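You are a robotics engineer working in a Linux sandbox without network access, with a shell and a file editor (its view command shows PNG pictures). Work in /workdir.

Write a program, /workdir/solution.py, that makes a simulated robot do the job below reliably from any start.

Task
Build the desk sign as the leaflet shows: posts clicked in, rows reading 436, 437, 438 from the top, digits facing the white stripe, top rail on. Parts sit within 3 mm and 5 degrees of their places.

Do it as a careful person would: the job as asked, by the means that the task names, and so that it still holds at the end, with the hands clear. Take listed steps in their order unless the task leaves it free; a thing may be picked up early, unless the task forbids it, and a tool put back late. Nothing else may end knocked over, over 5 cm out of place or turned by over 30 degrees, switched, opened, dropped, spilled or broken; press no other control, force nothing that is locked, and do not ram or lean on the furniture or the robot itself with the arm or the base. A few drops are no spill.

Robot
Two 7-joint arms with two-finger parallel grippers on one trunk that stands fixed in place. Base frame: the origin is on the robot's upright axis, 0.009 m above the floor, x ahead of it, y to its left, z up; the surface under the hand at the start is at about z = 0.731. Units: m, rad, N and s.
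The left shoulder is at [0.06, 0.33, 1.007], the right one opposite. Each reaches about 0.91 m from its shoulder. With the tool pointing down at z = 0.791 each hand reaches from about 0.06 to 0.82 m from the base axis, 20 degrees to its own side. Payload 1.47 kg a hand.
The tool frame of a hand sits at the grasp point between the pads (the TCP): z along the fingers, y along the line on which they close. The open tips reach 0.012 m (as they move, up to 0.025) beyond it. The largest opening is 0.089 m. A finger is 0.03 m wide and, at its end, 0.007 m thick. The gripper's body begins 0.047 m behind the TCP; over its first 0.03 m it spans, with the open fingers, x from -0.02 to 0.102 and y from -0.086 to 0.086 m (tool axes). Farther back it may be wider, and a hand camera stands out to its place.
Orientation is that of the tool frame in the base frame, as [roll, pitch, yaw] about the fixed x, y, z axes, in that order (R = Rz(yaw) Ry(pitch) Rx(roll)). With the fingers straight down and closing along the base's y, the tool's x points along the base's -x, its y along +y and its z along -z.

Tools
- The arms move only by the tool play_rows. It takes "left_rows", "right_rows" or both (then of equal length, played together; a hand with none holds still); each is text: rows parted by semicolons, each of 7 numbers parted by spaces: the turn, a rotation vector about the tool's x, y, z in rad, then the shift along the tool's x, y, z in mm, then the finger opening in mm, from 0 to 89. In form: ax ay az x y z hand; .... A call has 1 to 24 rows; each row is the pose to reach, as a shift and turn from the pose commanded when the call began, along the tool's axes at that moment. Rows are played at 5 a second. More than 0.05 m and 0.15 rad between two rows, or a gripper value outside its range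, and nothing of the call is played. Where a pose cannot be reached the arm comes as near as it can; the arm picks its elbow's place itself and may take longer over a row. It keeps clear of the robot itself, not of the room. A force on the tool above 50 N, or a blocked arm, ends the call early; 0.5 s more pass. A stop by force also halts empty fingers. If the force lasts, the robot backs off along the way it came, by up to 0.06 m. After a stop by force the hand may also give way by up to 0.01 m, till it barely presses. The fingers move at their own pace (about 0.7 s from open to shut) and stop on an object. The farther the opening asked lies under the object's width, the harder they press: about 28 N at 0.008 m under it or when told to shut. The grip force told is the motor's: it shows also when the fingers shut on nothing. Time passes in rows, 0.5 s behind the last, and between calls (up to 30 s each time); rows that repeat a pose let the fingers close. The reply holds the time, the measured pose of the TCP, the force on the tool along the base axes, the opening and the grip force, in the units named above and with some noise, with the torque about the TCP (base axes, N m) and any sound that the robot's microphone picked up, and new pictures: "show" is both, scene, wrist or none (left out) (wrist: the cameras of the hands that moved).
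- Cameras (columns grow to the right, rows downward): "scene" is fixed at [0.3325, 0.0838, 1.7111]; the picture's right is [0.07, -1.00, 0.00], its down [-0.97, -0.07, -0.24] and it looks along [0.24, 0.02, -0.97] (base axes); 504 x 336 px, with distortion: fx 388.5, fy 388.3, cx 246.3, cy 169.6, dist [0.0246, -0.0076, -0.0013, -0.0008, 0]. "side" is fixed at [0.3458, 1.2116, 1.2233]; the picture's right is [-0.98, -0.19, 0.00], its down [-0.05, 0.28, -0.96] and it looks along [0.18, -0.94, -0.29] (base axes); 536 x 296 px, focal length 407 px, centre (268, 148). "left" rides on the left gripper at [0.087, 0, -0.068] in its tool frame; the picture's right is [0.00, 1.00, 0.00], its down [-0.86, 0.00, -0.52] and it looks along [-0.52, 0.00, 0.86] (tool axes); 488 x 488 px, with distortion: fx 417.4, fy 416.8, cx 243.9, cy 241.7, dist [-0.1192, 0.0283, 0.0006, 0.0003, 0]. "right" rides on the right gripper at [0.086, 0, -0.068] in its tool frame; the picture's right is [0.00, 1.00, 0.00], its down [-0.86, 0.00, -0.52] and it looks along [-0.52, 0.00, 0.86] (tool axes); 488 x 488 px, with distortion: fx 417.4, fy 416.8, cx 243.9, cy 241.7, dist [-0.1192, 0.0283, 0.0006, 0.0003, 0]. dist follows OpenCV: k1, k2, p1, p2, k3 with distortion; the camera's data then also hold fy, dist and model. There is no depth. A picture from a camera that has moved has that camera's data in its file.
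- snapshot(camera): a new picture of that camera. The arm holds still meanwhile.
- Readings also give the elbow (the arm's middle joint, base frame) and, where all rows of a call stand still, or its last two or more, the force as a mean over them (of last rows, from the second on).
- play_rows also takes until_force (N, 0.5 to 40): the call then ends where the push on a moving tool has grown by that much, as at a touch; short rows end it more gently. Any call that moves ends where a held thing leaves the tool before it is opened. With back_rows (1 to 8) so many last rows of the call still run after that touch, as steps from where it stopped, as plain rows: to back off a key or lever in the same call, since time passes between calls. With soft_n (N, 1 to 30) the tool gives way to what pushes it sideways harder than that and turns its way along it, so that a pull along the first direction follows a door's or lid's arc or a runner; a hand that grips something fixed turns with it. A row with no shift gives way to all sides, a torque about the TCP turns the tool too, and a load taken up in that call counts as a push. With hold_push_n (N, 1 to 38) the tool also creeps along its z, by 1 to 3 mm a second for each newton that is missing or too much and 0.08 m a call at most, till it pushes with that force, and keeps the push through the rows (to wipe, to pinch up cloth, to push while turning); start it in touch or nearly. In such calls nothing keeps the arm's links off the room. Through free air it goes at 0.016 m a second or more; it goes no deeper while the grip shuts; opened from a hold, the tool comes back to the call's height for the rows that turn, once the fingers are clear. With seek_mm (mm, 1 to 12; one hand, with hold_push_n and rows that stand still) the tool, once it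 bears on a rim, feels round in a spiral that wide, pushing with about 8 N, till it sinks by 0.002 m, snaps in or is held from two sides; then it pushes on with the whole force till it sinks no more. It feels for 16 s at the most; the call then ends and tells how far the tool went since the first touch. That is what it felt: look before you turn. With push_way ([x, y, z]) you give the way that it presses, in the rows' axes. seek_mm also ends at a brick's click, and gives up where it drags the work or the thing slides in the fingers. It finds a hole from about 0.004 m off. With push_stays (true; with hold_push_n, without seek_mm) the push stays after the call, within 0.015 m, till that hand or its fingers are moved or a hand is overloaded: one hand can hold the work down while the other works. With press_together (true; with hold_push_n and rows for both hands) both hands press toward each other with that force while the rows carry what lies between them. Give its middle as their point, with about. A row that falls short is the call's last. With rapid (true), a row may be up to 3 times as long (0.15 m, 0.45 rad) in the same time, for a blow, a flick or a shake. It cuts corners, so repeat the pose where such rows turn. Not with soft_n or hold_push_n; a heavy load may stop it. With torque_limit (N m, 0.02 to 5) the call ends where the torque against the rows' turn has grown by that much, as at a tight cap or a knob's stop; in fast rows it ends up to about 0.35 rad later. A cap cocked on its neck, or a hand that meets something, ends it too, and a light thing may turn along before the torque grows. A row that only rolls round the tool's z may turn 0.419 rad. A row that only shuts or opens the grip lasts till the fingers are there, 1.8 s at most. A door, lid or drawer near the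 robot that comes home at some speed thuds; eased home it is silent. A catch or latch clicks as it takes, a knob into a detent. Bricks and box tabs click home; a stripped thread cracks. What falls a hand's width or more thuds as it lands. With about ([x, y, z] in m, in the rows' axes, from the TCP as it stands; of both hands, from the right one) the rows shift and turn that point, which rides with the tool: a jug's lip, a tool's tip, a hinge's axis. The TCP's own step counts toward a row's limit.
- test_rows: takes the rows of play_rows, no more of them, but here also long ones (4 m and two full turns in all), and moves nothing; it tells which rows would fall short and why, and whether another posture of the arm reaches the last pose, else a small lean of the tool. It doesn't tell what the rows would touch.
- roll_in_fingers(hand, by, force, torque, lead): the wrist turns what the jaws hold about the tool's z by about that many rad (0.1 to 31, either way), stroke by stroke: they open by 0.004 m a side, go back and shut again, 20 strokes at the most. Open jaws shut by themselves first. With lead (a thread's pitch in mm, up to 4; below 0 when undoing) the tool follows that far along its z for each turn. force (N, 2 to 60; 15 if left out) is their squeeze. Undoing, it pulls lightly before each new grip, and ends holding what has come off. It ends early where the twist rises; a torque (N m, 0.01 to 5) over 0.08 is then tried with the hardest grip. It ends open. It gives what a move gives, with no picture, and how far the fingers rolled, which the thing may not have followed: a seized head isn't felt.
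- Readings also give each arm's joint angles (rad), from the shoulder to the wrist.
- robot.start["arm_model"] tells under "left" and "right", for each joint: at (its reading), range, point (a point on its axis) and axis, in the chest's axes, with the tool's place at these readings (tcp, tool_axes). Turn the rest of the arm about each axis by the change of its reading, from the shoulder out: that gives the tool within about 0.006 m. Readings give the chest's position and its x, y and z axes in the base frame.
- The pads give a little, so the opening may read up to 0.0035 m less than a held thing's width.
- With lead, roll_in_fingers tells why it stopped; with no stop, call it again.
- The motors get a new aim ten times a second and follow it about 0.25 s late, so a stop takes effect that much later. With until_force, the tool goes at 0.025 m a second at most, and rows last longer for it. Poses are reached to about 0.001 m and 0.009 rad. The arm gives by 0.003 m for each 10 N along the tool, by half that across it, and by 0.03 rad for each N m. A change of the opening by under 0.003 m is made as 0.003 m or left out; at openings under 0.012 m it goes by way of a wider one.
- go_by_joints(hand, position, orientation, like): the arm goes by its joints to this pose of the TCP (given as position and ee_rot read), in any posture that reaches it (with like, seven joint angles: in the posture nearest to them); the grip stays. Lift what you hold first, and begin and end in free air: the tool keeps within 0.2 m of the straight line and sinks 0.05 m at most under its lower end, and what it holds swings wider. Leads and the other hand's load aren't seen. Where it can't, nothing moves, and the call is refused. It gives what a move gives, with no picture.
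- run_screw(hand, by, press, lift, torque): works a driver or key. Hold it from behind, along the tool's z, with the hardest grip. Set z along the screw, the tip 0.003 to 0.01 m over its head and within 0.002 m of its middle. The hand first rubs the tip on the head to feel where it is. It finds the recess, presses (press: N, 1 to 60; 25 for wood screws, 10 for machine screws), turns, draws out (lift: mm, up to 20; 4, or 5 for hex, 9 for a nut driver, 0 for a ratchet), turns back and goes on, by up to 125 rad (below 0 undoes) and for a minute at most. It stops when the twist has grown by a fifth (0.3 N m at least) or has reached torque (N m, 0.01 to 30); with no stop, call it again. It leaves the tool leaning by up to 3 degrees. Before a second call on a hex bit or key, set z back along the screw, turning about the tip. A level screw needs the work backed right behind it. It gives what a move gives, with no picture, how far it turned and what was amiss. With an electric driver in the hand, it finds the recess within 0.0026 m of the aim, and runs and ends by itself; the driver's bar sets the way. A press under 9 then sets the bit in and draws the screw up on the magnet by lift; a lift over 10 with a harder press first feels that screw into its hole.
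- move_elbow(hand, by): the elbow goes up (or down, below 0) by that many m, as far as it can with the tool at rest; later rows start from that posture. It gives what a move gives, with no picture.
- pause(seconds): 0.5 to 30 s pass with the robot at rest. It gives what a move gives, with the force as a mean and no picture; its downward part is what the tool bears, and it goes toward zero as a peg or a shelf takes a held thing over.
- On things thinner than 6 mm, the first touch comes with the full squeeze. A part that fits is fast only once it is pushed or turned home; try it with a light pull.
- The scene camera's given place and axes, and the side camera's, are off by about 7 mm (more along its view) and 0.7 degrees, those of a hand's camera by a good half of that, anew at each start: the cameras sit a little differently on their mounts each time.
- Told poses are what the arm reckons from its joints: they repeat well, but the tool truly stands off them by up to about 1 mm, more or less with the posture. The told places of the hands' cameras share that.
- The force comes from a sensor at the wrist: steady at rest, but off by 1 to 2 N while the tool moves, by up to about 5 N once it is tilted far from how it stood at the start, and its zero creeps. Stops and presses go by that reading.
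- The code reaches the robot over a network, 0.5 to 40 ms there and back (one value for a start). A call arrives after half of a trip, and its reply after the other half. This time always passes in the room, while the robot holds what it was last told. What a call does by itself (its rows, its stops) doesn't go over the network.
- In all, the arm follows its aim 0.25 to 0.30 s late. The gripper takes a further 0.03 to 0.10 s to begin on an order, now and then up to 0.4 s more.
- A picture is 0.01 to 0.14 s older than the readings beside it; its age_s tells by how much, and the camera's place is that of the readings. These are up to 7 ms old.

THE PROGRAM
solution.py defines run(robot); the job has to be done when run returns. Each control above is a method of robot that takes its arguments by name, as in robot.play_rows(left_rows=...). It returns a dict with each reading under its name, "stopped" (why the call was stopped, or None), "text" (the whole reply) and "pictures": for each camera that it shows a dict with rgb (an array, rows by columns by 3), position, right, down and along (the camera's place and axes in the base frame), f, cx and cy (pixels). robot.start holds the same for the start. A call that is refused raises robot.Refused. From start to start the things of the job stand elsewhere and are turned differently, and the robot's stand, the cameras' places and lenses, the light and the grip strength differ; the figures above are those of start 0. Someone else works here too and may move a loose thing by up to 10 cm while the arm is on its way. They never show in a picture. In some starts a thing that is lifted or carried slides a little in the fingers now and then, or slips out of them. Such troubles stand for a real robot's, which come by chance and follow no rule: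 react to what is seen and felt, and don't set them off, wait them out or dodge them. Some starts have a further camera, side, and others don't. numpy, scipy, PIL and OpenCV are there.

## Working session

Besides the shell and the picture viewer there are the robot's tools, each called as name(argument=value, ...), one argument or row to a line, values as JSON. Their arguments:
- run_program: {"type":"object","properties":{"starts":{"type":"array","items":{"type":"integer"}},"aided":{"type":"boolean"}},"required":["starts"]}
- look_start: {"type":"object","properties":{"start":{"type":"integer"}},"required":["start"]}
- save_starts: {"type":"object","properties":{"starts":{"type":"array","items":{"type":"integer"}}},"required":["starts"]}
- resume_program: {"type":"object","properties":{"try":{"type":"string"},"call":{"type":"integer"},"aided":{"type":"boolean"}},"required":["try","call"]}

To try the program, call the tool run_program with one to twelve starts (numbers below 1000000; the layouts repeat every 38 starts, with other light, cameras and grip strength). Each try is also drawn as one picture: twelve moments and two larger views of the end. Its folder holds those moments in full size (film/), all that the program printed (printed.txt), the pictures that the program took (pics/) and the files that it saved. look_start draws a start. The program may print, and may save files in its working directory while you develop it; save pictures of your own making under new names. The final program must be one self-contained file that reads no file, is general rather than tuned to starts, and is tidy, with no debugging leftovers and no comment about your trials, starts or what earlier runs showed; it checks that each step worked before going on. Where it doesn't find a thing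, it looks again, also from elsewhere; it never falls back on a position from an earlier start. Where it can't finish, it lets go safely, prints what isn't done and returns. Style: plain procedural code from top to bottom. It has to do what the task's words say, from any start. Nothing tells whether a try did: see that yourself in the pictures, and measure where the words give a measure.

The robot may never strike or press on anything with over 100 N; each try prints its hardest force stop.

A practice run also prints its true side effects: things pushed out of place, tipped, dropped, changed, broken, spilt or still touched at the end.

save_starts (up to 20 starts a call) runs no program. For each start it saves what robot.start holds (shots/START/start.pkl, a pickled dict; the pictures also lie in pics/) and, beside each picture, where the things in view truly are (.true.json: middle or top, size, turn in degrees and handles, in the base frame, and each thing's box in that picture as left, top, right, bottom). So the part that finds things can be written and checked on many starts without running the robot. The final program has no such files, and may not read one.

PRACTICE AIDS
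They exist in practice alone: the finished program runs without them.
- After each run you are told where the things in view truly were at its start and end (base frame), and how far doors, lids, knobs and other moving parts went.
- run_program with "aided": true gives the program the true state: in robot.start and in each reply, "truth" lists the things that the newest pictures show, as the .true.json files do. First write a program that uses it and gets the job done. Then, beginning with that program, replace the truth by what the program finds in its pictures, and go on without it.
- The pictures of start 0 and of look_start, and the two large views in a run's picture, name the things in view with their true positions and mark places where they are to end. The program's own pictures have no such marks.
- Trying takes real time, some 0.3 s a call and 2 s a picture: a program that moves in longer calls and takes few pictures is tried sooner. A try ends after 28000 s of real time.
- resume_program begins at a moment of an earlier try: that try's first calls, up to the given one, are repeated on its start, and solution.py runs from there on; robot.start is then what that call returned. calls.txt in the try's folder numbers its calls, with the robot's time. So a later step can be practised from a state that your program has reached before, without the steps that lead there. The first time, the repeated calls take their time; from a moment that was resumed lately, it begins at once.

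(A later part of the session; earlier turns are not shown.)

run_program(
  starts=[2,5,21,23,27,30,31,32,34,35,36,37],
  aided=true,
)

```text
start 2: the program ran to its end; ended at 384 s after 166 calls; force stops 0; side effects: none; picture: runs/027_start2/film.png
truly, at the start (base frame, m): number four tile middle [0.581, 0.344, 0.776], turned -84.0 degrees; number three tile middle [0.651, 0.414, 0.776], turned -84.0 degrees; number eight tile middle [0.628, -0.079, 0.776], turned -84.0 degrees; number four tile middle [0.665, 0.291, 0.776], turned -84.0 degrees; number three tile middle [0.621, -0.018, 0.776], turned -84.0 degrees; number seven tile middle [0.705, -0.071, 0.776], turned -84.0 degrees; number four tile middle [0.712, -0.132, 0.776], turned -84.0 degrees; number three tile middle [0.588, 0.283, 0.776], turned -84.0 degrees; number six tile middle [0.658, 0.353, 0.776], turned -84.0 degrees; sign top rail middle [0.603, 0.179, 0.763], turned -170.0 degrees; grooved post middle [0.732, 0.388, 0.832], turned -84.0 degrees; grooved post middle [0.739, 0.324, 0.832], turned -84.0 degrees; grooved post middle [0.779, -0.025, 0.832], turned -84.0 degrees; grooved post middle [0.786, -0.089, 0.832], turned -84.0 degrees; number two tile middle [0.574, 0.405, 0.776], turned -84.0 degrees; propagator deck middle [0.653, -0.594, 0.756], turned -84.0 degrees
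truly, at the end (base frame, m): number four tile middle [0.581, 0.344, 0.776], turned -84.0 degrees; number three tile middle [0.651, 0.414, 0.776], turned -84.0 degrees; number eight tile middle [0.628, -0.079, 0.776], turned -84.0 degrees; number four tile middle [0.665, 0.291, 0.776], turned -84.0 degrees; number three tile middle [0.621, -0.018, 0.776], turned -84.0 degrees; number seven tile middle [0.705, -0.071, 0.776], turned -84.0 degrees; number four tile middle [0.712, -0.132, 0.776], turned -84.0 degrees; number three tile middle [0.588, 0.283, 0.776], turned -84.0 degrees; number six tile middle [0.658, 0.353, 0.776], turned -84.0 degrees; sign top rail middle [0.603, 0.179, 0.763], turned -170.0 degrees; grooved post middle [0.731, 0.227, 0.839], turned -84.0 degrees; grooved post middle [0.737, 0.174, 0.839], turned -84.0 degrees; grooved post middle [0.743, 0.121, 0.839], turned -84.0 degrees; grooved post middle [0.786, -0.089, 0.832], turned -84.0 degrees; number two tile middle [0.574, 0.405, 0.776], turned -84.0 degrees
post 3: it has not gone home
post 3: it has not gone home
post 3: it has not gone home
post 3: it has not gone home
post 3: it has not gone home
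post 3: it has not gone home
post 3: it has not gone home
post 3: it has not gone home
post 3: it has not gone home
Giving up: post 3 is not in.
Not done: post 3, post 4, the 4 of 438, the 3 of 438, the 8 of 438, the 4 of 437, the 3 of 437, the 7 of 437, the 4 of 436, the 3 of 436, the 6 of 436, the top rail.
t 384.2 calls 166

start 5: the program ran to its end; ended at 1233 s after 514 calls; force stops 0; side effects: none; picture: runs/027_start5/film.png
truly, at the start (base frame, m): number four tile middle [0.602, 0.247, 0.772], turned -92.0 degrees; number three tile middle [0.676, 0.301, 0.772], turned -92.0 degrees; number eight tile middle [0.588, -0.145, 0.772], turned -92.0 degrees; number four tile middle [0.672, 0.187, 0.772], turned -92.0 degrees; number three tile middle [0.59, -0.088, 0.772], turned -92.0 degrees; number seven tile middle [0.659, -0.147, 0.772], turned -92.0 degrees; number four tile middle [0.657, -0.204, 0.772], turned -92.0 degrees; number three tile middle [0.6, 0.19, 0.772], turned -92.0 degrees; number six tile middle [0.674, 0.244, 0.772], turned -92.0 degrees; sign top rail middle [0.601, 0.051, 0.761], turned -92.0 degrees; grooved post middle [0.746, 0.266, 0.824], turned -92.0 degrees; grooved post middle [0.744, 0.207, 0.824], turned -92.0 degrees; grooved post middle [0.732, -0.116, 0.824], turned -92.0 degrees; grooved post middle [0.73, -0.174, 0.824], turned -92.0 degrees; number five tile middle [0.661, -0.091, 0.772], turned -92.0 degrees; filler cap middle [0.562, -0.355, 0.751], turned 88.0 degrees
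truly, at the end (base frame, m): number four tile middle [0.723, 0.095, 0.833], turned -92.0 degrees; number three tile middle [0.721, 0.047, 0.872], turned -92.0 degrees; number eight tile middle [0.719, -0.002, 0.794], turned -93.0 degrees; number four tile middle [0.722, 0.095, 0.794], turned -92.0 degrees; number three tile middle [0.721, 0.046, 0.794], turned -92.0 degrees; number seven tile middle [0.719, -0.003, 0.833], turned -92.0 degrees; number four tile middle [0.722, 0.095, 0.872], turned -92.0 degrees; number three tile middle [0.72, 0.046, 0.833], turned -92.0 degrees; number six tile middle [0.719, -0.002, 0.872], turned -92.0 degrees; sign top rail middle [0.721, 0.046, 0.901], turned -92.0 degrees; grooved post middle [0.723, 0.12, 0.831], turned -91.0 degrees; grooved post middle [0.722, 0.071, 0.831], turned -92.0 degrees; grooved post middle [0.72, 0.022, 0.831], turned -92.0 degrees; grooved post middle [0.718, -0.027, 0.831], turned -92.0 degrees; purple cutting middle [0.548, -0.435, 0.796], turned 168.0 degrees; green cutting middle [0.612, -0.437, 0.796], turned 88.0 degrees
the 4 of 437: it slipped out of the fingers
the 3 of 436: it slipped out of the fingers
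The sign is built.
t 1233.3 calls 514

start 21: the program ran to its end; ended at 911 s after 439 calls; force stops 0; side effects: none; picture: runs/027_start21/film.png
truly, at the start (base frame, m): number four tile middle [0.55, 0.212, 0.775], turned -88.0 degrees; number three tile middle [0.617, 0.27, 0.775], turned -88.0 degrees; number eight tile middle [0.567, -0.168, 0.775], turned -88.0 degrees; number four tile middle [0.622, 0.16, 0.775], turned -88.0 degrees; number three tile middle [0.565, -0.113, 0.775], turned -88.0 degrees; number seven tile middle [0.636, -0.165, 0.775], turned -88.0 degrees; number four tile middle [0.639, -0.22, 0.775], turned -88.0 degrees; number three tile middle [0.553, 0.157, 0.775], turned -88.0 degrees; number six tile middle [0.62, 0.215, 0.775], turned -88.0 degrees; sign top rail middle [0.53, 0.045, 0.763], turned 18.0 degrees; grooved post middle [0.688, 0.242, 0.824], turned -88.0 degrees; grooved post middle [0.69, 0.185, 0.824], turned -88.0 degrees; grooved post middle [0.704, -0.129, 0.824], turned -88.0 degrees; grooved post middle [0.707, -0.186, 0.824], turned -88.0 degrees; number two tile middle [0.548, 0.267, 0.775], turned -88.0 degrees; sign parts board middle [0.623, 0.025, 0.758], turned -88.0 degrees
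truly, at the end (base frame, m): number four tile middle [0.678, 0.074, 0.834], turned -88.0 degrees; number three tile middle [0.681, 0.027, 0.872], turned -88.0 degrees; number eight tile middle [0.682, -0.02, 0.796], turned -88.0 degrees; number four tile middle [0.678, 0.074, 0.796], turned -88.0 degrees; number three tile middle [0.68, 0.028, 0.834], turned -88.0 degrees; number seven tile middle [0.682, -0.021, 0.834], turned -87.0 degrees; number four tile middle [0.678, 0.074, 0.872], turned -88.0 degrees; number three tile middle [0.68, 0.028, 0.796], turned -88.0 degrees; number six tile middle [0.683, -0.02, 0.872], turned -88.0 degrees; sign top rail middle [0.68, 0.027, 0.899], turned -88.0 degrees; grooved post middle [0.677, 0.099, 0.831], turned -88.0 degrees; grooved post middle [0.679, 0.051, 0.831], turned -88.0 degrees; grooved post middle [0.681, 0.004, 0.831], turned -88.0 degrees; grooved post middle [0.683, -0.044, 0.831], turned -87.0 degrees; purple cutting middle [0.541, -0.467, 0.803], turned 172.0 degrees; filler cap middle [0.556, -0.386, 0.755], turned 92.0 degrees
post 4: it has not gone home
The sign is built.
t 911.1 calls 439

start 23: the program ran to its end; ended at 921 s after 448 calls; force stops 0; side effects: none; picture: runs/027_start23/film.png
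truly, at the start (base frame, m): number four tile middle [0.583, 0.267, 0.763], turned -93.0 degrees; number three tile middle [0.657, 0.319, 0.763], turned -93.0 degrees; number eight tile middle [0.56, -0.115, 0.763], turned -93.0 degrees; number four tile middle [0.65, 0.208, 0.763], turned -93.0 degrees; number three tile middle [0.564, -0.06, 0.763], turned -93.0 degrees; number seven tile middle [0.63, -0.12, 0.763], turned -93.0 degrees; number four tile middle [0.627, -0.175, 0.763], turned -93.0 degrees; number three tile middle [0.58, 0.212, 0.763], turned -93.0 degrees; number six tile middle [0.653, 0.263, 0.763], turned -93.0 degrees; sign top rail middle [0.519, 0.058, 0.749], turned -134.0 degrees; grooved post middle [0.725, 0.283, 0.813], turned -93.0 degrees; grooved post middle [0.721, 0.226, 0.813], turned -93.0 degrees; grooved post middle [0.702, -0.09, 0.813], turned -93.0 degrees; grooved post middle [0.699, -0.148, 0.813], turned -93.0 degrees; number five tile middle [0.634, -0.064, 0.763], turned -93.0 degrees; number two tile middle [0.587, 0.323, 0.763], turned -93.0 degrees
truly, at the end (base frame, m): number four tile middle [0.697, 0.117, 0.822], turned -93.0 degrees; number three tile middle [0.694, 0.068, 0.861], turned -94.0 degrees; number eight tile middle [0.692, 0.02, 0.784], turned -94.0 degrees; number four tile middle [0.697, 0.116, 0.784], turned -93.0 degrees; number three tile middle [0.695, 0.069, 0.784], turned -94.0 degrees; number seven tile middle [0.692, 0.021, 0.822], turned -93.0 degrees; number four tile middle [0.697, 0.116, 0.861], turned -93.0 degrees; number three tile middle [0.694, 0.069, 0.822], turned -94.0 degrees; number six tile middle [0.691, 0.021, 0.861], turned -93.0 degrees; sign top rail middle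 [0.694, 0.069, 0.889], turned 87.0 degrees; grooved post middle [0.699, 0.14, 0.82], turned -94.0 degrees; grooved post middle [0.696, 0.093, 0.82], turned -93.0 degrees; grooved post middle [0.693, 0.045, 0.82], turned -94.0 degrees; grooved post middle [0.69, -0.003, 0.82], turned -94.0 degrees; purple cutting middle [0.509, -0.409, 0.788], turned 167.0 degrees; green cutting middle [0.575, -0.413, 0.788], turned 87.0 degrees
The sign is built.
t 921.4 calls 448

start 27: the program ran to its end; ended at 1077 s after 370 calls; force stops 0; side effects: none; picture: runs/027_start27/film.png
truly, at the start (base frame, m): number four tile middle [0.569, 0.222, 0.774], turned -95.0 degrees; number three tile middle [0.645, 0.273, 0.774], turned -95.0 degrees; number eight tile middle [0.535, -0.173, 0.774], turned -95.0 degrees; number four tile middle [0.636, 0.158, 0.774], turned -95.0 degrees; number three tile middle [0.54, -0.116, 0.774], turned -95.0 degrees; number seven tile middle [0.607, -0.18, 0.774], turned -95.0 degrees; number four tile middle [0.603, -0.237, 0.774], turned -95.0 degrees; number three tile middle [0.564, 0.164, 0.774], turned -95.0 degrees; number six tile middle [0.641, 0.215, 0.774], turned -95.0 degrees; sign top rail middle [0.542, -0.002, 0.762], turned -176.0 degrees; grooved post middle [0.715, 0.234, 0.826], turned -95.0 degrees; grooved post middle [0.71, 0.175, 0.826], turned -95.0 degrees; grooved post middle [0.682, -0.151, 0.826], turned -95.0 degrees; grooved post middle [0.677, -0.21, 0.826], turned -95.0 degrees; number five tile middle [0.612, -0.122, 0.774], turned -95.0 degrees; number two tile middle [0.573, 0.279, 0.774], turned -95.0 degrees
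truly, at the end (base frame, m): number four tile middle [0.569, 0.222, 0.774], turned -95.0 degrees; number three tile middle [0.645, 0.273, 0.774], turned -95.0 degrees; number eight tile middle [0.535, -0.173, 0.774], turned -95.0 degrees; number four tile middle [0.636, 0.158, 0.774], turned -95.0 degrees; number three tile middle [0.54, -0.116, 0.774], turned -95.0 degrees; number seven tile middle [0.607, -0.18, 0.774], turned -95.0 degrees; number four tile middle [0.603, -0.237, 0.774], turned -95.0 degrees; number three tile middle [0.564, 0.164, 0.774], turned -95.0 degrees; number six tile middle [0.641, 0.215, 0.774], turned -95.0 degrees; sign top rail middle [0.542, -0.002, 0.762], turned -176.0 degrees; grooved post middle [0.661, 0.039, 0.834], turned -95.0 degrees; grooved post middle [0.658, -0.011, 0.838], turned -93.0 degrees; grooved post middle [0.655, -0.06, 0.841], turned -93.0 degrees; grooved post middle [0.677, -0.21, 0.826], turned -95.0 degrees; purple cutting middle [0.482, -0.459, 0.798], turned 165.0 degrees; green cutting middle [0.546, -0.465, 0.798], turned 85.0 degrees
post 3: it has not gone home
post 3: it is not in its place
post 3: the foot had to be looked for
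post 3: the foot had to be looked for
post 3: the foot had to be looked for
post 3: it slipped out of the fingers
post 3: the foot had to be looked for
post 3: the foot had to be looked for
post 3: the foot had to be looked for
Giving up: post 3 is not in.
Not done: post 3, post 4, the 4 of 438, the 3 of 438, the 8 of 438, the 4 of 437, the 3 of 437, the 7 of 437, the 4 of 436, the 3 of 436, the 6 of 436, the top rail.
t 1077.1 calls 370

start 30: the program ran to its end; ended at 990 s after 448 calls; force stops 0; side effects: none; picture: runs/027_start30/film.png
truly, at the start (base frame, m): number four tile middle [0.562, 0.289, 0.762], turned -86.0 degrees; number three tile middle [0.628, 0.35, 0.762], turned -86.0 degrees; number eight tile middle [0.588, -0.092, 0.762], turned -86.0 degrees; number four tile middle [0.635, 0.239, 0.762], turned -86.0 degrees; number three tile middle [0.584, -0.037, 0.762], turned -86.0 degrees; number seven tile middle [0.657, -0.087, 0.762], turned -86.0 degrees; number four tile middle [0.661, -0.143, 0.762], turned -86.0 degrees; number three tile middle [0.565, 0.234, 0.762], turned -86.0 degrees; number six tile middle [0.631, 0.294, 0.762], turned -86.0 degrees; sign top rail middle [0.619, -0.073, 0.751], turned -87.0 degrees; grooved post middle [0.699, 0.323, 0.813], turned -86.0 degrees; grooved post middle [0.703, 0.266, 0.813], turned -86.0 degrees; grooved post middle [0.724, -0.049, 0.813], turned -86.0 degrees; grooved post middle [0.728, -0.106, 0.813], turned -86.0 degrees; number two tile middle [0.558, 0.345, 0.762], turned -86.0 degrees; sign parts board middle [0.639, 0.103, 0.746], turned -86.0 degrees
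truly, at the end (base frame, m): number four tile middle [0.694, 0.155, 0.822], turned -86.0 degrees; number three tile middle [0.697, 0.107, 0.86], turned -86.0 degrees; number eight tile middle [0.7, 0.059, 0.784], turned -86.0 degrees; number four tile middle [0.694, 0.155, 0.784], turned -86.0 degrees; number three tile middle [0.697, 0.107, 0.784], turned -86.0 degrees; number seven tile middle [0.7, 0.059, 0.822], turned -86.0 degrees; number four tile middle [0.693, 0.154, 0.86], turned -86.0 degrees; number three tile middle [0.697, 0.107, 0.822], turned -86.0 degrees; number six tile middle [0.7, 0.059, 0.86], turned -87.0 degrees; sign top rail middle [0.697, 0.107, 0.888], turned -86.0 degrees; grooved post middle [0.692, 0.179, 0.819], turned -86.0 degrees; grooved post middle [0.695, 0.131, 0.819], turned -86.0 degrees; grooved post middle [0.699, 0.083, 0.819], turned -86.0 degrees; grooved post middle [0.702, 0.035, 0.819], turned -87.0 degrees; purple cutting middle [0.58, -0.389, 0.785], turned 174.0 degrees; number two tile middle [0.558, 0.345, 0.762], turned -86.0 degrees
The sign is built.
t 990.2 calls 448

start 31: the program ran to its end; ended at 707 s after 279 calls; force stops 0; side effects: none; picture: runs/027_start31/film.png
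truly, at the start (base frame, m): number four tile middle [0.536, 0.337, 0.774], turned -89.0 degrees; number three tile middle [0.61, 0.397, 0.774], turned -89.0 degrees; number eight tile middle [0.542, -0.071, 0.774], turned -89.0 degrees; number four tile middle [0.612, 0.279, 0.774], turned -89.0 degrees; number three tile middle [0.541, -0.012, 0.774], turned -89.0 degrees; number seven tile middle [0.616, -0.07, 0.774], turned -89.0 degrees; number four tile middle [0.617, -0.129, 0.774], turned -89.0 degrees; number three tile middle [0.537, 0.278, 0.774], turned -89.0 degrees; number six tile middle [0.611, 0.338, 0.774], turned -89.0 degrees; sign top rail middle [0.499, 0.008, 0.759], turned -95.0 degrees; grooved post middle [0.685, 0.364, 0.827], turned -89.0 degrees; grooved post middle [0.686, 0.303, 0.827], turned -89.0 degrees; grooved post middle [0.69, -0.033, 0.827], turned -89.0 degrees; grooved post middle [0.691, -0.095, 0.827], turned -89.0 degrees; number five tile middle [0.615, -0.011, 0.774], turned -89.0 degrees; filler cap middle [0.529, -0.275, 0.752], turned 91.0 degrees
truly, at the end (base frame, m): number four tile middle [0.536, 0.337, 0.774], turned -89.0 degrees; number three tile middle [0.61, 0.397, 0.774], turned -89.0 degrees; number eight tile middle [0.542, -0.071, 0.774], turned -89.0 degrees; number four tile middle [0.612, 0.279, 0.774], turned -89.0 degrees; number three tile middle [0.541, -0.012, 0.774], turned -89.0 degrees; number seven tile middle [0.616, -0.07, 0.774], turned -89.0 degrees; number four tile middle [0.617, -0.129, 0.774], turned -89.0 degrees; number three tile middle [0.537, 0.278, 0.774], turned -89.0 degrees; number six tile middle [0.611, 0.338, 0.774], turned -89.0 degrees; sign top rail middle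 [0.499, 0.008, 0.759], turned -95.0 degrees; grooved post middle [0.628, 0.225, 0.834], turned -91.0 degrees; grooved post middle [0.627, 0.174, 0.834], turned -91.0 degrees; grooved post middle [0.626, 0.123, 0.834], turned -91.0 degrees; grooved post middle [0.691, -0.095, 0.827], turned -89.0 degrees; purple cutting middle [0.512, -0.355, 0.8], turned 171.0 degrees; number two tile middle [0.536, 0.396, 0.774], turned -89.0 degrees
post 3: it is not in its place
post 3: the foot had to be looked for
post 3: the foot had to be looked for
post 3: the foot had to be looked for
post 3: it slipped out of the fingers
post 3: the foot had to be looked for
post 3: the foot had to be looked for
post 3: the foot had to be looked for
post 3: the foot had to be looked for
Giving up: post 3 is not in.
Not done: post 3, post 4, the 4 of 438, the 3 of 438, the 8 of 438, the 4 of 437, the 3 of 437, the 7 of 437, the 4 of 436, the 3 of 436, the 6 of 436, the top rail.
t 707.4 calls 279

start 32: the program ran to its end; ended at 462 s after 155 calls; force stops 0; side effects: none; picture: runs/027_start32/film.png
truly, at the start (base frame, m): number four tile middle [0.579, 0.177, 0.773], turned -89.0 degrees; number three tile middle [0.647, 0.233, 0.773], turned -89.0 degrees; number eight tile middle [0.587, -0.198, 0.773], turned -89.0 degrees; number four tile middle [0.649, 0.124, 0.773], turned -89.0 degrees; number three tile middle [0.586, -0.143, 0.773], turned -89.0 degrees; number seven tile middle [0.656, -0.196, 0.773], turned -89.0 degrees; number four tile middle [0.657, -0.251, 0.773], turned -89.0 degrees; number three tile middle [0.58, 0.123, 0.773], turned -89.0 degrees; number six tile middle [0.648, 0.179, 0.773], turned -89.0 degrees; sign top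 rail middle [0.616, -0.009, 0.762], turned -90.0 degrees; grooved post middle [0.716, 0.203, 0.822], turned -89.0 degrees; grooved post middle [0.717, 0.147, 0.822], turned -89.0 degrees; grooved post middle [0.723, -0.162, 0.822], turned -89.0 degrees; grooved post middle [0.725, -0.218, 0.822], turned -89.0 degrees; number two tile middle [0.578, 0.231, 0.773], turned -89.0 degrees; purple cutting middle [0.551, -0.499, 0.803], turned 171.0 degrees
truly, at the end (base frame, m): number four tile middle [0.579, 0.177, 0.773], turned -89.0 degrees; number three tile middle [0.647, 0.233, 0.773], turned -89.0 degrees; number eight tile middle [0.587, -0.198, 0.773], turned -89.0 degrees; number four tile middle [0.649, 0.124, 0.773], turned -89.0 degrees; number three tile middle [0.586, -0.143, 0.773], turned -89.0 degrees; number seven tile middle [0.656, -0.196, 0.773], turned -89.0 degrees; number four tile middle [0.657, -0.251, 0.773], turned -89.0 degrees; number three tile middle [0.58, 0.123, 0.773], turned -89.0 degrees; number six tile middle [0.648, 0.179, 0.773], turned -89.0 degrees; sign top rail middle [0.616, -0.009, 0.762], turned -90.0 degrees; grooved post middle [0.702, 0.062, 0.829], turned -89.0 degrees; grooved post middle [0.703, 0.016, 0.829], turned -89.0 degrees; grooved post middle [0.804, -0.089, 0.751], turned 95.0 degrees; grooved post middle [0.725, -0.218, 0.822], turned -89.0 degrees; purple cutting middle [0.551, -0.499, 0.803], turned 171.0 degrees; filler cap middle [0.571, -0.418, 0.754], turned 91.0 degrees
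post 3: it slipped out of the fingers
post 3: it is wedged in
post 3: it is wedged in
post 3: it is wedged in
post 3: it is wedged in
post 3: it is wedged in
post 3: it is wedged in
post 3: it is wedged in
post 3: it is wedged in
Giving up: post 3 is not in.
Not done: post 3, post 4, the 4 of 438, the 3 of 438, the 8 of 438, the 4 of 437, the 3 of 437, the 7 of 437, the 4 of 436, the 3 of 436, the 6 of 436, the top rail.
t 461.8 calls 155

start 34: the program ran to its end; ended at 1061 s after 478 calls; force stops 0; side effects: none; picture: runs/027_start34/film.png
truly, at the start (base frame, m): number four tile middle [0.628, 0.228, 0.768], turned -97.0 degrees; number three tile middle [0.701, 0.273, 0.768], turned -97.0 degrees; number eight tile middle [0.583, -0.141, 0.768], turned -97.0 degrees; number four tile middle [0.688, 0.166, 0.768], turned -97.0 degrees; number three tile middle [0.59, -0.087, 0.768], turned -97.0 degrees; number seven tile middle [0.651, -0.149, 0.768], turned -97.0 degrees; number four tile middle [0.644, -0.202, 0.768], turned -97.0 degrees; number three tile middle [0.621, 0.175, 0.768], turned -97.0 degrees; number six tile middle [0.695, 0.22, 0.768], turned -97.0 degrees; sign top rail middle [0.606, 0.1, 0.756], turned -160.0 degrees; grooved post middle [0.765, 0.235, 0.816], turned -97.0 degrees; grooved post middle [0.758, 0.18, 0.816], turned -97.0 degrees; grooved post middle [0.722, -0.125, 0.816], turned -97.0 degrees; grooved post middle [0.715, -0.18, 0.816], turned -97.0 degrees; number two tile middle [0.634, 0.282, 0.768], turned -97.0 degrees; filler cap middle [0.535, -0.358, 0.748], turned 83.0 degrees
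truly, at the end (base frame, m): number four tile middle [0.729, 0.075, 0.825], turned -97.0 degrees; number three tile middle [0.724, 0.029, 0.862], turned -97.0 degrees; number eight tile middle [0.718, -0.017, 0.788], turned -97.0 degrees; number four tile middle [0.729, 0.075, 0.788], turned -97.0 degrees; number three tile middle [0.723, 0.03, 0.825], turned -97.0 degrees; number seven tile middle [0.718, -0.017, 0.825], turned -97.0 degrees; number four tile middle [0.729, 0.075, 0.862], turned -97.0 degrees; number three tile middle [0.724, 0.029, 0.788], turned -97.0 degrees; number six tile middle [0.719, -0.017, 0.862], turned -97.0 degrees; sign top rail middle [0.723, 0.029, 0.889], turned -97.0 degrees; grooved post middle [0.732, 0.098, 0.823], turned -97.0 degrees; grooved post middle [0.727, 0.052, 0.823], turned -97.0 degrees; grooved post middle [0.721, 0.006, 0.823], turned -97.0 degrees; grooved post middle [0.716, -0.04, 0.823], turned -97.0 degrees; purple cutting middle [0.514, -0.436, 0.793], turned 163.0 degrees; green cutting middle [0.578, -0.444, 0.793], turned 83.0 degrees
the top rail: it is not in its place
the top rail: it is not where it was
The sign is built.
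t 1061.5 calls 478

start 35: the program ran to its end; ended at 438 s after 211 calls; force stops 0; side effects: none; picture: runs/027_start35/film.png
truly, at the start (base frame, m): number four tile middle [0.605, 0.232, 0.772], turned -95.0 degrees; number three tile middle [0.677, 0.28, 0.772], turned -95.0 degrees; number eight tile middle [0.573, -0.138, 0.772], turned -95.0 degrees; number four tile middle [0.668, 0.173, 0.772], turned -95.0 degrees; number three tile middle [0.577, -0.084, 0.772], turned -95.0 degrees; number seven tile middle [0.64, -0.143, 0.772], turned -95.0 degrees; number four tile middle [0.635, -0.197, 0.772], turned -95.0 degrees; number three tile middle [0.6, 0.179, 0.772], turned -95.0 degrees; number six tile middle [0.673, 0.226, 0.772], turned -95.0 degrees; sign top rail middle [0.572, 0.063, 0.761], turned 33.0 degrees; grooved post middle [0.742, 0.244, 0.821], turned -95.0 degrees; grooved post middle [0.737, 0.188, 0.821], turned -95.0 degrees; grooved post middle [0.71, -0.117, 0.821], turned -95.0 degrees; grooved post middle [0.706, -0.172, 0.821], turned -95.0 degrees; filler cap middle [0.531, -0.357, 0.754], turned 85.0 degrees; purple cutting middle [0.503, -0.434, 0.803], turned 165.0 degrees
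truly, at the end (base frame, m): number four tile middle [0.605, 0.232, 0.772], turned -95.0 degrees; number three tile middle [0.677, 0.28, 0.772], turned -95.0 degrees; number eight tile middle [0.573, -0.138, 0.772], turned -95.0 degrees; number four tile middle [0.668, 0.173, 0.772], turned -95.0 degrees; number three tile middle [0.577, -0.084, 0.772], turned -95.0 degrees; number seven tile middle [0.64, -0.143, 0.772], turned -95.0 degrees; number four tile middle [0.635, -0.197, 0.772], turned -95.0 degrees; number three tile middle [0.6, 0.179, 0.772], turned -95.0 degrees; number six tile middle [0.673, 0.226, 0.772], turned -95.0 degrees; sign top rail middle [0.572, 0.063, 0.761], turned 33.0 degrees; grooved post middle [0.713, 0.106, 0.828], turned -95.0 degrees; grooved post middle [0.709, 0.06, 0.828], turned -95.0 degrees; grooved post middle [0.705, 0.014, 0.828], turned -94.0 degrees; grooved post middle [0.701, -0.032, 0.828], turned -95.0 degrees; purple cutting middle [0.503, -0.434, 0.803], turned 165.0 degrees; green cutting middle [0.574, -0.441, 0.803], turned 85.0 degrees
post 4: it has not gone home
post 4: it has not gone home
post 4: it has not gone home
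post 4: it has not gone home
post 4: it has not gone home
post 4: it has not gone home
post 4: it has not gone home
post 4: it has not gone home
post 4: it has not gone home
Giving up: post 4 is not in.
Not done: post 4, the 4 of 438, the 3 of 438, the 8 of 438, the 4 of 437, the 3 of 437, the 7 of 437, the 4 of 436, the 3 of 436, the 6 of 436, the top rail.
t 438.1 calls 211

start 36: the program ran to its end; ended at 908 s after 435 calls; force stops 0; side effects: none; picture: runs/027_start36/film.png
truly, at the start (base frame, m): number four tile middle [0.546, 0.22, 0.776], turned -89.0 degrees; number three tile middle [0.616, 0.277, 0.776], turned -89.0 degrees; number eight tile middle [0.551, -0.171, 0.776], turned -89.0 degrees; number four tile middle [0.618, 0.164, 0.776], turned -89.0 degrees; number three tile middle [0.55, -0.114, 0.776], turned -89.0 degrees; number seven tile middle [0.622, -0.17, 0.776], turned -89.0 degrees; number four tile middle [0.623, -0.226, 0.776], turned -89.0 degrees; number three tile middle [0.546, 0.163, 0.776], turned -89.0 degrees; number six tile middle [0.617, 0.221, 0.776], turned -89.0 degrees; sign top rail middle [0.542, 0.037, 0.764], turned 72.0 degrees; grooved post middle [0.688, 0.246, 0.827], turned -89.0 degrees; grooved post middle [0.689, 0.187, 0.827], turned -89.0 degrees; grooved post middle [0.693, -0.135, 0.827], turned -89.0 degrees; grooved post middle [0.693, -0.193, 0.827], turned -89.0 degrees; number two tile middle [0.545, 0.276, 0.776], turned -89.0 degrees; number five tile middle [0.621, -0.113, 0.776], turned -89.0 degrees
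truly, at the end (base frame, m): number four tile middle [0.672, 0.075, 0.837], turned -90.0 degrees; number three tile middle [0.673, 0.026, 0.876], turned -89.0 degrees; number eight tile middle [0.674, -0.022, 0.798], turned -90.0 degrees; number four tile middle [0.673, 0.075, 0.798], turned -89.0 degrees; number three tile middle [0.674, 0.027, 0.837], turned -89.0 degrees; number seven tile middle [0.674, -0.023, 0.837], turned -89.0 degrees; number four tile middle [0.673, 0.075, 0.876], turned -90.0 degrees; number three tile middle [0.673, 0.026, 0.798], turned -90.0 degrees; number six tile middle [0.674, -0.023, 0.876], turned -90.0 degrees; sign top rail middle [0.673, 0.026, 0.904], turned -89.0 degrees; grooved post middle [0.672, 0.099, 0.834], turned -90.0 degrees; grooved post middle [0.673, 0.051, 0.834], turned -90.0 degrees; grooved post middle [0.674, 0.002, 0.834], turned -90.0 degrees; grooved post middle [0.674, -0.047, 0.834], turned -90.0 degrees; purple cutting middle [0.526, -0.463, 0.799], turned 171.0 degrees; filler cap middle [0.535, -0.383, 0.755], turned 91.0 degrees
The sign is built.
t 907.6 calls 435

start 37: the program ran to its end; ended at 975 s after 448 calls; force stops 0; side effects: none; picture: runs/027_start37/film.png
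truly, at the start (base frame, m): number four tile middle [0.513, 0.245, 0.775], turned -85.0 degrees; number three tile middle [0.586, 0.314, 0.775], turned -85.0 degrees; number eight tile middle [0.55, -0.183, 0.775], turned -85.0 degrees; number four tile middle [0.597, 0.19, 0.775], turned -85.0 degrees; number three tile middle [0.545, -0.121, 0.775], turned -85.0 degrees; number seven tile middle [0.628, -0.177, 0.775], turned -85.0 degrees; number four tile middle [0.634, -0.239, 0.775], turned -85.0 degrees; number three tile middle [0.518, 0.183, 0.775], turned -85.0 degrees; number six tile middle [0.591, 0.252, 0.775], turned -85.0 degrees; sign top rail middle [0.535, -0.02, 0.762], turned -28.0 degrees; grooved post middle [0.667, 0.285, 0.831], turned -85.0 degrees; grooved post middle [0.673, 0.221, 0.831], turned -85.0 degrees; grooved post middle [0.703, -0.132, 0.831], turned -85.0 degrees; grooved post middle [0.709, -0.197, 0.831], turned -85.0 degrees; number five tile middle [0.623, -0.114, 0.775], turned -85.0 degrees
truly, at the end (base frame, m): number four tile middle [0.664, 0.097, 0.841], turned -85.0 degrees; number three tile middle [0.669, 0.043, 0.884], turned -85.0 degrees; number eight tile middle [0.673, -0.011, 0.798], turned -85.0 degrees; number four tile middle [0.664, 0.096, 0.798], turned -85.0 degrees; number three tile middle [0.669, 0.043, 0.798], turned -85.0 degrees; number seven tile middle [0.673, -0.011, 0.841], turned -86.0 degrees; number four tile middle [0.665, 0.096, 0.884], turned -85.0 degrees; number three tile middle [0.669, 0.043, 0.841], turned -85.0 degrees; number six tile middle [0.673, -0.011, 0.884], turned -85.0 degrees; sign top rail middle [0.669, 0.043, 0.915], turned -85.0 degrees; grooved post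 middle [0.662, 0.123, 0.839], turned -85.0 degrees; grooved post middle [0.666, 0.069, 0.839], turned -85.0 degrees; grooved post middle [0.671, 0.016, 0.839], turned -85.0 degrees; grooved post middle [0.676, -0.038, 0.839], turned -85.0 degrees; purple cutting middle [0.542, -0.458, 0.8], turned 175.0 degrees; number two tile middle [0.508, 0.307, 0.775], turned -85.0 degrees
The sign is built.
t 974.5 calls 448
```

```bash
cd /workdir && cat lg.sh; ./lg.sh 027_start2 "post 3" "post 4" 200 | head -90
```

```text
#!/bin/sh
# lg.sh run from to
sed -n "/==== $2/,/==== ${3:-zzz}/p" /workdir/runs/$1/log.txt | grep -v "  step" | grep -v "changed by as much as was asked; the" | sed 's/array//g' | cut -c1-${4:-230}
 287.3 c120  >install ==== post 3
 287.3 c120    <rank_grasps [(3.3, 'left', ([-11.,   0., 128.]), [0.71, 0.0, -0.71], [-0.71, 0.0, -0.71])] cpu 0.4
 304.7 c125    >close_in left look 91 [  18.6 -175.9   -7.9   -0.2   -0.4    0.9] est-true [-0.8  0.1 -1.3] tilt 0
 309.3 c127     <slide_to True left [ 0.1  0.2  0.5  0.7  2.6 -2.3] F [-0.7 -0.3 -0.5] cpu 0.0
 310.2 c128    <close_in width 14.8 of 14.9 cpu 0.0
 331.0 c136    <measure d012 foot [-0.   0.5 -0. ] moved [-0.6  0.  -0.7 -0.   0.3 -0.1] at [  0.2 -26.4  44.7   0.2   0.2   0.3] fits [(52, 0.84), (52, 0.84)] est-true [-0.7  0.5  0.3] tilt 0 cpu 1.8
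 334.8 c139    <measure d013 foot [-0.1  0.4  0. ] moved [-0.   0.2 -0.  -0.   0.   0.1] at [ -0.1 -26.6  18.9   0.2   0.2   0.2] fits [(55, 0.87), (56, 0.88)] est-true [-0.1  0.2  0.4] tilt 0 cpu 1.9
 339.5 c140    <slide_to True left [ 0.   0.5 -3.7 -1.8  3.8 -1.4] F [-0.4  0.1  2.7] cpu 0.0
 343.3 c144   <seen_in_place d014 True [  0.4 -26.7   0.5   0.1  -0.2   0.9] 87 est-true [-0.3 -0.1 -1. ] tilt 0 cpu 0.8
 343.3 c144    >press 
 366.9 c150     <slide_to False left [-0.8  0.5 -4.   2.6  3.3  2. ] F [-0.6 -0.2  0.7] cpu 0.0
 374.0 c159     reply ['heard: snap'] [-6.8  2.6 27.7] [-0.2 -0.2  0.1]
 375.6 c160     reply ['stopped in row 4 (left hand): the held thing left the tool; the commanded pose is now the measured one'] [-0.4 -0.4  0. ] [-0.4 -0.2  0.1]
 377.4 c162    <press clicked True gaps [0.003, 0.088] tilts [16, 0] cpu 1.0
 377.4 c164    <seen_in_place d015 True [  0.1 -26.3   2.6  -0.4   0.7   0.7] 80 est-true [0.7 1.4 2.2] tilt 0 cpu 0.6
 377.4 c164    !settle it has not gone home
 384.2 c166    !settle it has not gone home
 384.2 c166    !settle it has not gone home
 384.2 c166    !settle it has not gone home
 384.2 c166    !settle it has not gone home
 384.2 c166    !settle it has not gone home
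 384.2 c166    !settle it has not gone home
 384.2 c166    !settle it has not gone home
 384.2 c166    !settle it has not gone home
 384.2 c166   !install post 3 is not in
 384.2 c166  end
```

```bash
cd /workdir && ./lg.sh 027_start31 "post 3" "post 4" 220 | head -60
```

```text
 265.1 c111  >install ==== post 3
 265.1 c111    <rank_grasps [(1.7, 'left', ([ -5.,   0., 117.]), [0.26, 0.0, -0.97], [0.97, 0.0, 0.26])] cpu 0.3
 275.8 c114    >close_in left look 95 [  17.  -168.    -7.6    0.1    0.1    0.3] est-true [-0.9 -0.5 -0.6] tilt 0
 280.5 c116     <slide_to True left [ 0.2 -0.2 -0.5 -5.4 -1.7 -0.4] F [ 0.2 -0.3 -0.4] cpu 0.0
 281.6 c117    <close_in width 14.4 of 14.3 cpu 0.0
 295.8 c124    <measure d012 foot [-0.3 -0.4  0. ] moved [ 0.5  0.6 -0.1 -0.3  0.2  0.1] at [  1.1 -25.9  41.8  -0.4  -0.4  -0.1] fits [(47, 0.85), (47, 0.85)] est-true [-1.1 -0.5 -0.3] tilt 0 cpu 1.7
 299.5 c127    <measure d013 foot [-0.  -0.3 -0. ] moved [ 0.3 -0.1  0.5  0.  -0.  -0.1] at [  0.1 -25.7  18.    0.    0.1   0.1] fits [(47, 0.86), (49, 0.87)] est-true [-0.6 -0.7 -1.1] tilt 0 cpu 1.8
 304.1 c128    <slide_to True left [-0.5 -0.  -2.7  0.  -2.  -0. ] F [-1.2  0.7  4.3] cpu 0.0
 308.5 c132   <seen_in_place d014 True [  0.3 -25.6  -0.6   0.   -0.3   0.6] 87 est-true [-0.8 -0.5 -2.7] tilt 0 cpu 0.8
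 308.5 c132    >press 
 315.7 c135     <slide_to False left [-0.3 -0.2 -3.7  4.6 -1.1 -1.1] F [0.  0.1 0.7] cpu 0.0
 321.3 c142     reply ['heard: snap'] [-1.9  0.2 22.3] [ 0.8 -0.5  0. ]
 324.7 c145    <press clicked True gaps [0.0, 0.088] tilts [0, 40] cpu 0.8
 324.7 c147    <seen_in_place d015 True [  0.3 -25.2  -3.2   0.1  -0.3  -1. ] 83 est-true [-0.8 -0.1 -3.4] tilt 0 cpu 0.8
 324.7 c147    !settle it is not in its place
 340.6 c150    <rank_grasps [(1.1, 'left', ([  0.,   0., 127.]), [0.0, -0.0, -1.0], [0.0, -1.0, 0.0])] cpu 0.4
 344.9 c152    >close_in left look 97 [  0.2 -25.1  -2.9  -0.7  -0.1  -0.4] est-true [-0.7  0.8 -3.1] tilt 0
 349.6 c154     <slide_to True left [-0.  -0.6 -0.3  4.3 -4.2  1.1] F [ 0.2 -0.5 -0.4] cpu 0.0
 350.6 c155    <close_in width 16.3 of 16.3 cpu 0.0
 359.5 c160     >sight_foot 
 395.5 c171     !measure the foot had to be looked for
 395.5 c171    !bring the foot had to be looked for
 408.0 c176     >sight_foot 
 442.6 c186     !measure the foot had to be looked for
 442.6 c186    !bring the foot had to be looked for
 454.4 c191     >sight_foot 
 489.7 c202     !measure the foot had to be looked for
 489.7 c202    !bring the foot had to be looked for
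 502.2 c207     >sight_foot 
 504.7 c209      reply ['stopped in row 1 (left hand): the held thing left the tool; the commanded pose is now the measured one'] [ 0.8 -0.1 -0.3] [0.6 0.6 0.3]
 504.7 c209      !sight_foot it slipped out of the fingers
 504.7 c209     !measure it slipped out of the fingers
 504.7 c209    !bring it slipped out of the fingers
 513.2 c211   >find post
 531.8 c218    >sight_foot 
 560.8 c228    !find the foot had to be looked for
 560.8 c228   >find post
 579.8 c235    >sight_foot 
 610.0 c245    !find the foot had to be looked for
 610.0 c245   >find post
 630.4 c252    >sight_foot 
 659.1 c262    !find the foot had to be looked for
 659.1 c262   >find post
 677.9 c269    >sight_foot 
 707.4 c279    !find the foot had to be looked for
 707.4 c279   !install post 3 is not in
 707.4 c279  end
```

```bash
cd /workdir && sed -n "/==== post 3/,/sight_foot/p" runs/027_start27/log.txt | sed 's/array//g' | cut -c1-200 | head -60
```

```text
 311.2 c122  >install ==== post 3
 311.2 c122    <rank_grasps [(1.3, 'right', ([  0.,  -4., 109.]), [0.0, 0.26, -0.97], [0.0, 0.97, 0.26])] cpu 0.3
 326.3 c126    >close_in right look 92 [  17.1 -164.    -7.5   -0.1   -0.    -0.3] est-true [-0.   0.6 -1. ] tilt 0
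 332.0 c128     <slide_to True left [ 0.2  0.4  0.9 -0.4  0.5 -1.1] F [-0.7  1.  -0.1] cpu 0.0
 333.0 c129    <close_in width 16.1 of 15.8 cpu 0.0
 338.1 c132    step right [  0.2 -29.6 149.6] [-0.8  1.1 -0.4]
 342.5 c135    <measure d012 foot [-0.1 -0.1  0. ] moved [-0.1 -0.  -0.3 -0.1 -0.1  0.3] at [  1.1 -25.8  42.3  -0.3  -0.1  -0.3] fits [(75, 0.9), (75, 0.9)] est-true [-0.2  0.5 -1.2] tilt 0 cpu 1.8
 346.4 c138    <measure d013 foot [-0.1 -0.2  0. ] moved [ 0.  -0.1 -0.5 -0.  -0.2 -0. ] at [ -0.3 -23.5  18.9   0.    0.1  -0.2] fits [(75, 0.91), (75, 0.91)] est-true [-0.3  0.4 -0.6] tilt 0 cpu 1.9
 351.2 c139    <slide_to True left [-0.2  0.4 -3.5  0.   0.   0. ] F [-1.7  0.9  4.9] cpu 0.0
 356.4 c143   <seen_in_place d014 True [  0.1 -25.    0.2  -0.2  -0.   -2.5] 93 est-true [-0.3  0.  -2.3] tilt 0 cpu 0.8
 356.4 c143    >press 
 364.4 c146     step right [ -4.6 -24.  171.6] [ 0.4 -0.6 -0.1]
 368.1 c148      reply ['stopped in row 12 (right hand): the force on the tool changed by as much as was asked; the commanded pose now '] [ 0.2  0.3 -0.4] [ 0.2 -0.7  2.8]
 368.1 c148     <slide_to False left [-0.5  0.4 -5.4  3.   6.4 -0.9] F [ 0.2 -0.7  2.8] cpu 0.0
 368.9 c149     step right [ -4.9 -25.  152.7] [ 0.4 -0.6  4.1]
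 370.3 c150     step right [ -4.9 -24.1 152.8] [ 0.2 -0.6  7.4]
 371.1 c151     step right [ -3.6 -24.2 152.7] [ 0.1 -0.5 10.7]
 371.9 c152     step right [ -4.5 -25.  152.6] [ 0.1 -0.4 13. ]
 373.6 c153     step right [ -4.3 -24.2 152.2] [-0.3 -0.8 19.5]
 375.0 c154     reply ['stopped in row 1 (right hand): the held thing left the tool; the commanded pose is now the measured one'] [ 0.2  0.6 -0.1] [-0.1 -0.5  4.2]
 375.0 c154     step right [ -4.  -23.4 154.6] [-0.1 -0.5  4.2]
 377.2 c156     step right [ -4.2 -24.2 156.6] [ 0.3 -0.5  0. ]
 378.4 c157    <press clicked False gaps [0.088, 0.003] tilts [0, 13] cpu 1.0
 378.4 c159    <seen_in_place d015 True [  0.3 -25.1   1.1  -0.3  -0.2   0. ] 80 est-true [-0.2  0.1 -1.4] tilt 0 cpu 0.7
 378.4 c159    !settle it has not gone home
 384.7 c161    >press 
 395.1 c164      reply ['stopped in row 13 (right hand): the force on the tool changed by as much as was asked; the commanded pose now '] [-0.3  0.5 -0.4] [0.2 0.2 0.8]
 395.1 c164     <slide_to False left [-0.3  0.2 -4.5  5.4 -0.7  4.6] F [0.2 0.2 0.8] cpu 0.0
 396.6 c165     step right [ -3.5 -26.5 152.8] [0.3 0.  6.9]
 397.3 c166     step right [ -3.2 -26.5 152.5] [ 0.  -0.2 13.8]
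 398.1 c167     step right [ -2.3 -26.1 152.1] [ 0.1  0.2 19.3]
 398.9 c168     reply ['heard: snap'] [-0.1  0.5 -0.3] [-7.7 -4.2 28.3]
 398.9 c168     step right [ -5.1 -28.3 151.4] [-7.7 -4.2 28.3]
 400.5 c169     reply ['stopped in row 4 (right hand): the held thing left the tool; the commanded pose is now the measured one'] [-0.2  0.6 -0.2] [ 0.   0.  -0.1]
 401.3 c170     step right [ -4.3 -27.3 157.7] [ 0.   0.  -0.3]
 402.5 c171    <press clicked True gaps [0.088, 0.003] tilts [0, 12] cpu 0.7
 402.5 c173    <seen_in_place d016 True [  0.7 -25.3  -5.3   0.1  -0.1   0. ] 72 est-true [ 0.3 -0.3 -5.8] tilt 0 cpu 0.7
 402.5 c173    !settle it is not in its place
 407.6 c174    <rank_grasps [(1.4, 'right', ([  0.,  -4., 123.]), [0.0, 0.26, -0.97], [0.0, 0.97, 0.26])] cpu 0.4
 412.4 c176    >close_in right look 92 [  0.1 -24.4  -5.    0.9  -0.1   0. ] est-true [-0.4 -0.2 -5.5] tilt 0
 417.2 c178     <slide_to True left [-1.1  0.3  0.1 -0.9 -0.3  0.5] F [-0.7  1.4  0.2] cpu 0.0
 418.2 c179    <close_in width 16.1 of 15.8 cpu 0.0
 422.8 c181    step right [  0.2 -29.7 165.8] [ -0.6   1.4 -13.7]
 427.1 c184     >sight_foot 
```

```bash
cd /workdir && ./lg.sh 027_start35 "post 4" "the 4" 200 | head -22; ./lg.sh 027_start34 "the top rail" zzz 200; ./lg.sh 027_start32 "post 3" zzz 200 | head -20
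```

```text
 362.2 c170  >install ==== post 4
 362.2 c170    <rank_grasps [(1.6, 'right', ([ -4.,   0., 117.]), [0.26, 0.0, -0.97], [0.97, 0.0, 0.26])] cpu 0.4
 366.8 c172    >close_in right look 83 [  15.5 -208.9   -6.8   -0.1    0.5   -0.1] est-true [-0.8 -0.4 -0.1] tilt 0
 371.6 c174     <slide_to True left [-0.3  0.2  0.  -1.1 -2.9  1.5] F [ 0.1 -0.1 -0.8] cpu 0.0
 372.5 c175    <close_in width 12.7 of 13.0 cpu 0.0
 386.4 c182    <measure d021 foot [-0.1  0.1 -0.1] moved [ 1.6 -0.1 -0.5  0.1  0.4 -0.1] at [  1.3 -69.3  41.2  -0.   -0.4   0.5] fits [(60, 0.89), (60, 0.89)] est-true [ 0.3  0.1 -0.1] tilt 1 cpu 2.0
 390.4 c185    <measure d022 foot [-0.   0.2 -0.1] moved [-0.2  0.2  0.3 -0.1  0.   0. ] at [ -0.4 -70.3  17.1  -0.1   0.1  -0.1] fits [(63, 0.9), (63, 0.9)] est-true [ 0.1  0.4 -0.2] tilt 0 cpu 2.0
 395.0 c186    <slide_to True left [-0.7 -0.1 -3.4  0.   0.   0. ] F [-1.2 -0.7  3.5] cpu 0.0
 399.3 c190   <seen_in_place d023 True [  0.5 -69.5   1.6   0.   -0.   -0.5] 93 est-true [0.9 0.  0.3] tilt 0 cpu 1.0
 399.3 c190    >press 
 407.4 c193     <slide_to False left [-0.3 -0.3 -3.6  1.1  4.9  3. ] F [ 0.3 -0.2  0.1] cpu 0.0
 413.1 c200     reply ['heard: snap'] [ 0.1 -0.1 -0.1] [-5.2 -3.2 21. ]
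 414.5 c201     reply ['stopped in row 4 (right hand): the held thing left the tool; the commanded pose is now the measured one'] [ 0.2 -0.2  0. ] [ 0.2 -0.3 -0.4]
 416.3 c203    <press clicked True gaps [0.088, 0.003] tilts [58, 12] cpu 0.8
 416.3 c205    <seen_in_place d024 True [  0.  -69.8   5.8  -0.2  -0.1  -0.6] 77 est-true [ 0.6 -0.1  5.5] tilt 0 cpu 1.0
 416.3 c205    !settle it has not gone home
 438.1 c211    !settle it has not gone home
 438.1 c211    !settle it has not gone home
 438.1 c211    !settle it has not gone home
 438.1 c211    !settle it has not gone home
 438.1 c211    !settle it has not gone home
 438.1 c211    !settle it has not gone home
 881.6 c398  >install ==== the top rail
 881.6 c398    <rank_grasps [(4.6, 'right', ([  0., -58.,  20.]), [0.0, 0.5, -0.87], [0.0, 0.87, 0.5])] cpu 1.4
 901.0 c405    >close_in right look 99 [-124.8   55.9  -13.    -0.1   -0.4  -62.8] est-true [-0.3 -0.3  0.6] tilt 0
 905.7 c407     <slide_to True left [ 0.2  1.   0.5  2.7  2.7 -0.6] F [ 0.5  0.  -0.1] cpu 0.0
 906.7 c408    <close_in width 20.4 of 20.5 cpu 0.0
 920.8 c415    <measure d047 foot [-0.1 -0.2 -0.2] moved [ 1.  -0.2  0.4 -0.1 -0.3 -0.1] at [ -0.3   1.2 155.5  -0.3  -0.5   0.4] fits [(60, 0.88), (60, 0.88)] est-true [ 0.1 -0.6 -0. ] tilt 0 cpu 2.9
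 925.9 c418    <measure d048 foot [-0.1 -0.6 -0.1] moved [-0.6 -0.  -0.4 -0.3 -0.  -0.3] at [ -0.4   0.2 130.9  -0.5  -0.3  -0.1] fits [(63, 0.91), (64, 0.92)] est-true [-0.1 -1.1  0.4] tilt 1 cpu 2.7
 930.7 c419    <slide_to True left [ 0.1  0.2 -1.8 -6.5  4.3 -2. ] F [1.5 0.  2.8] cpu 0.0
 934.9 c423   <seen_in_place d049 True [  0.2  -0.2 120.1   0.    0.   -0.1] 93 est-true [ 0.1 -0.2  0.6] tilt 0 cpu 1.1
 934.9 c423    >press 
 962.5 c430     <slide_to False left [ 0.3 -0.5 -5.7 -3.8  1.7 -0.3] F [-0.8  0.4 -0.1] cpu 0.0
 970.7 c439    <press clicked False gaps [0.003, np.float64(0.029472344809015026)] tilts [16, 0] cpu 0.9
 970.7 c441    <seen_in_place d050 True [  1.3  -0.3 115.1   1.2  -5.    0. ] 87 est-true [ 1.4 -0.7 -4.4] tilt 0 cpu 1.1
 970.7 c441    !settle it is not in its place
 982.8 c444    <rank_grasps [(5.1, 'right', ([  0., -16.,  16.]), [0.0, 0.71, -0.71], [0.0, -0.71, -0.71])] cpu 1.4
 994.1 c447    weak look 0.25 d051
 994.1 c447    !bring it is not where it was
1003.8 c449   >find rail
1032.2 c457    <seen_in_place d052 True [  0.5  -0.3 120.1  -0.   -0.1  -0.1] 95 est-true [ 0.7 -0.2  0.6] tilt 0 cpu 1.2
1032.2 c457   <find [  0.5  -0.3 120.1  -0.   -0.1  -0.1] known False est-true [ 0.7 -0.2  0.6] tilt 0 cpu 2.6
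1032.2 c457    >press 
1041.4 c460     <slide_to False left [-0.5 -0.3 -5.5  0.8  1.  -3.9] F [-0.8  0.1  0.4] cpu 0.0
1051.1 c471     reply ['stopped in row 1 (left hand): the held thing left the tool; the commanded pose is now the measured one'] [-0.7 -0.9  3. ] [0.7 0.1 0.2]
1054.5 c474    <press clicked False gaps [0.003, np.float64(0.029472344809015026)] tilts [18, 0] cpu 0.7
1054.5 c476    <seen_in_place d053 True [  0.3   0.3 119.9   0.3  -0.3   0.1] 86 est-true [1.  0.6 0.4] tilt 0 cpu 1.1
1054.5 c476  <install est-true [0.6 0.3 0.5] tilt 0 cpu 18.8
1061.5 c478  end
 312.3 c122  >install ==== post 3
 312.3 c122    <rank_grasps [(1.6, 'right', ([ -4.,   0., 118.]), [0.26, 0.0, -0.97], [0.97, 0.0, 0.26])] cpu 0.4
 329.6 c127    >close_in right look 90 [  16.3 -154.4   -6.8    0.1    0.     0.2] est-true [ 0.1 -0.2 -0.1] tilt 0
 334.2 c129     <slide_to True left [-0.  -0.4 -0.4 -0.4  2.1 -3.5] F [ 0.1 -0.3  0.2] cpu 0.0
 335.1 c130    <close_in width 13.1 of 13.1 cpu 0.0
 338.4 c132    reply ['stopped in row 4 (right hand): the held thing left the tool; the commanded pose is now the measured one'] [-0.2  0.   0.5] [ 0.1 -0.3  0. ]
 338.4 c132    !bring it slipped out of the fingers
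 343.8 c133   >find post
 354.4 c139    >search d012 far
 354.4 c139    <search [(-2, 0.76, ([ -80.,   58.,  -15.,   24.,  116., -116.])), (-3, 0.75, ([-83., -55., -15., -20., 115., 114.])), (-3, 0.74, ([-83., -56., -15., -22., 114., 113.]))] cpu 13.3
 381.6 c145    >search d013 far
 381.6 c145    <search [(12, 0.74, ([ 102., -137.,  -31.,  -81.,   52.,   54.])), (11, 0.61, ([ 102., -137.,  -33.,  -12.,  124.,  123.])), (10, 0.52, ([ 100., -138.,  -27.,  -70.,   71.,   72.]))] cp
 418.7 c152    >search d014 near
 418.7 c152    <search [(22, 0.62, ([ 104., -137.,  -31.,  -21.,  118.,  119.])), (22, 0.61, ([ 104., -138.,  -30.,  -86.,   32.,   36.])), (10, 0.64, ([ 103., -138.,  -31.,  -84.,   41.,   44.]))] cp
 418.7 c152   <find [ 104.4 -137.1  -30.8  -20.8  118.2  118.9] known False est-true [ 3.1  0.3 -7.1] tilt 90 cpu 57.8
 418.7 c152    <rank_grasps [] cpu 0.8
 418.7 c152    <odd_grips 0 cpu 2.0
 418.7 c152    >shove 
 418.7 c152      !way_to_shove it is wedged in
 418.7 c152     !shove it is wedged in
```

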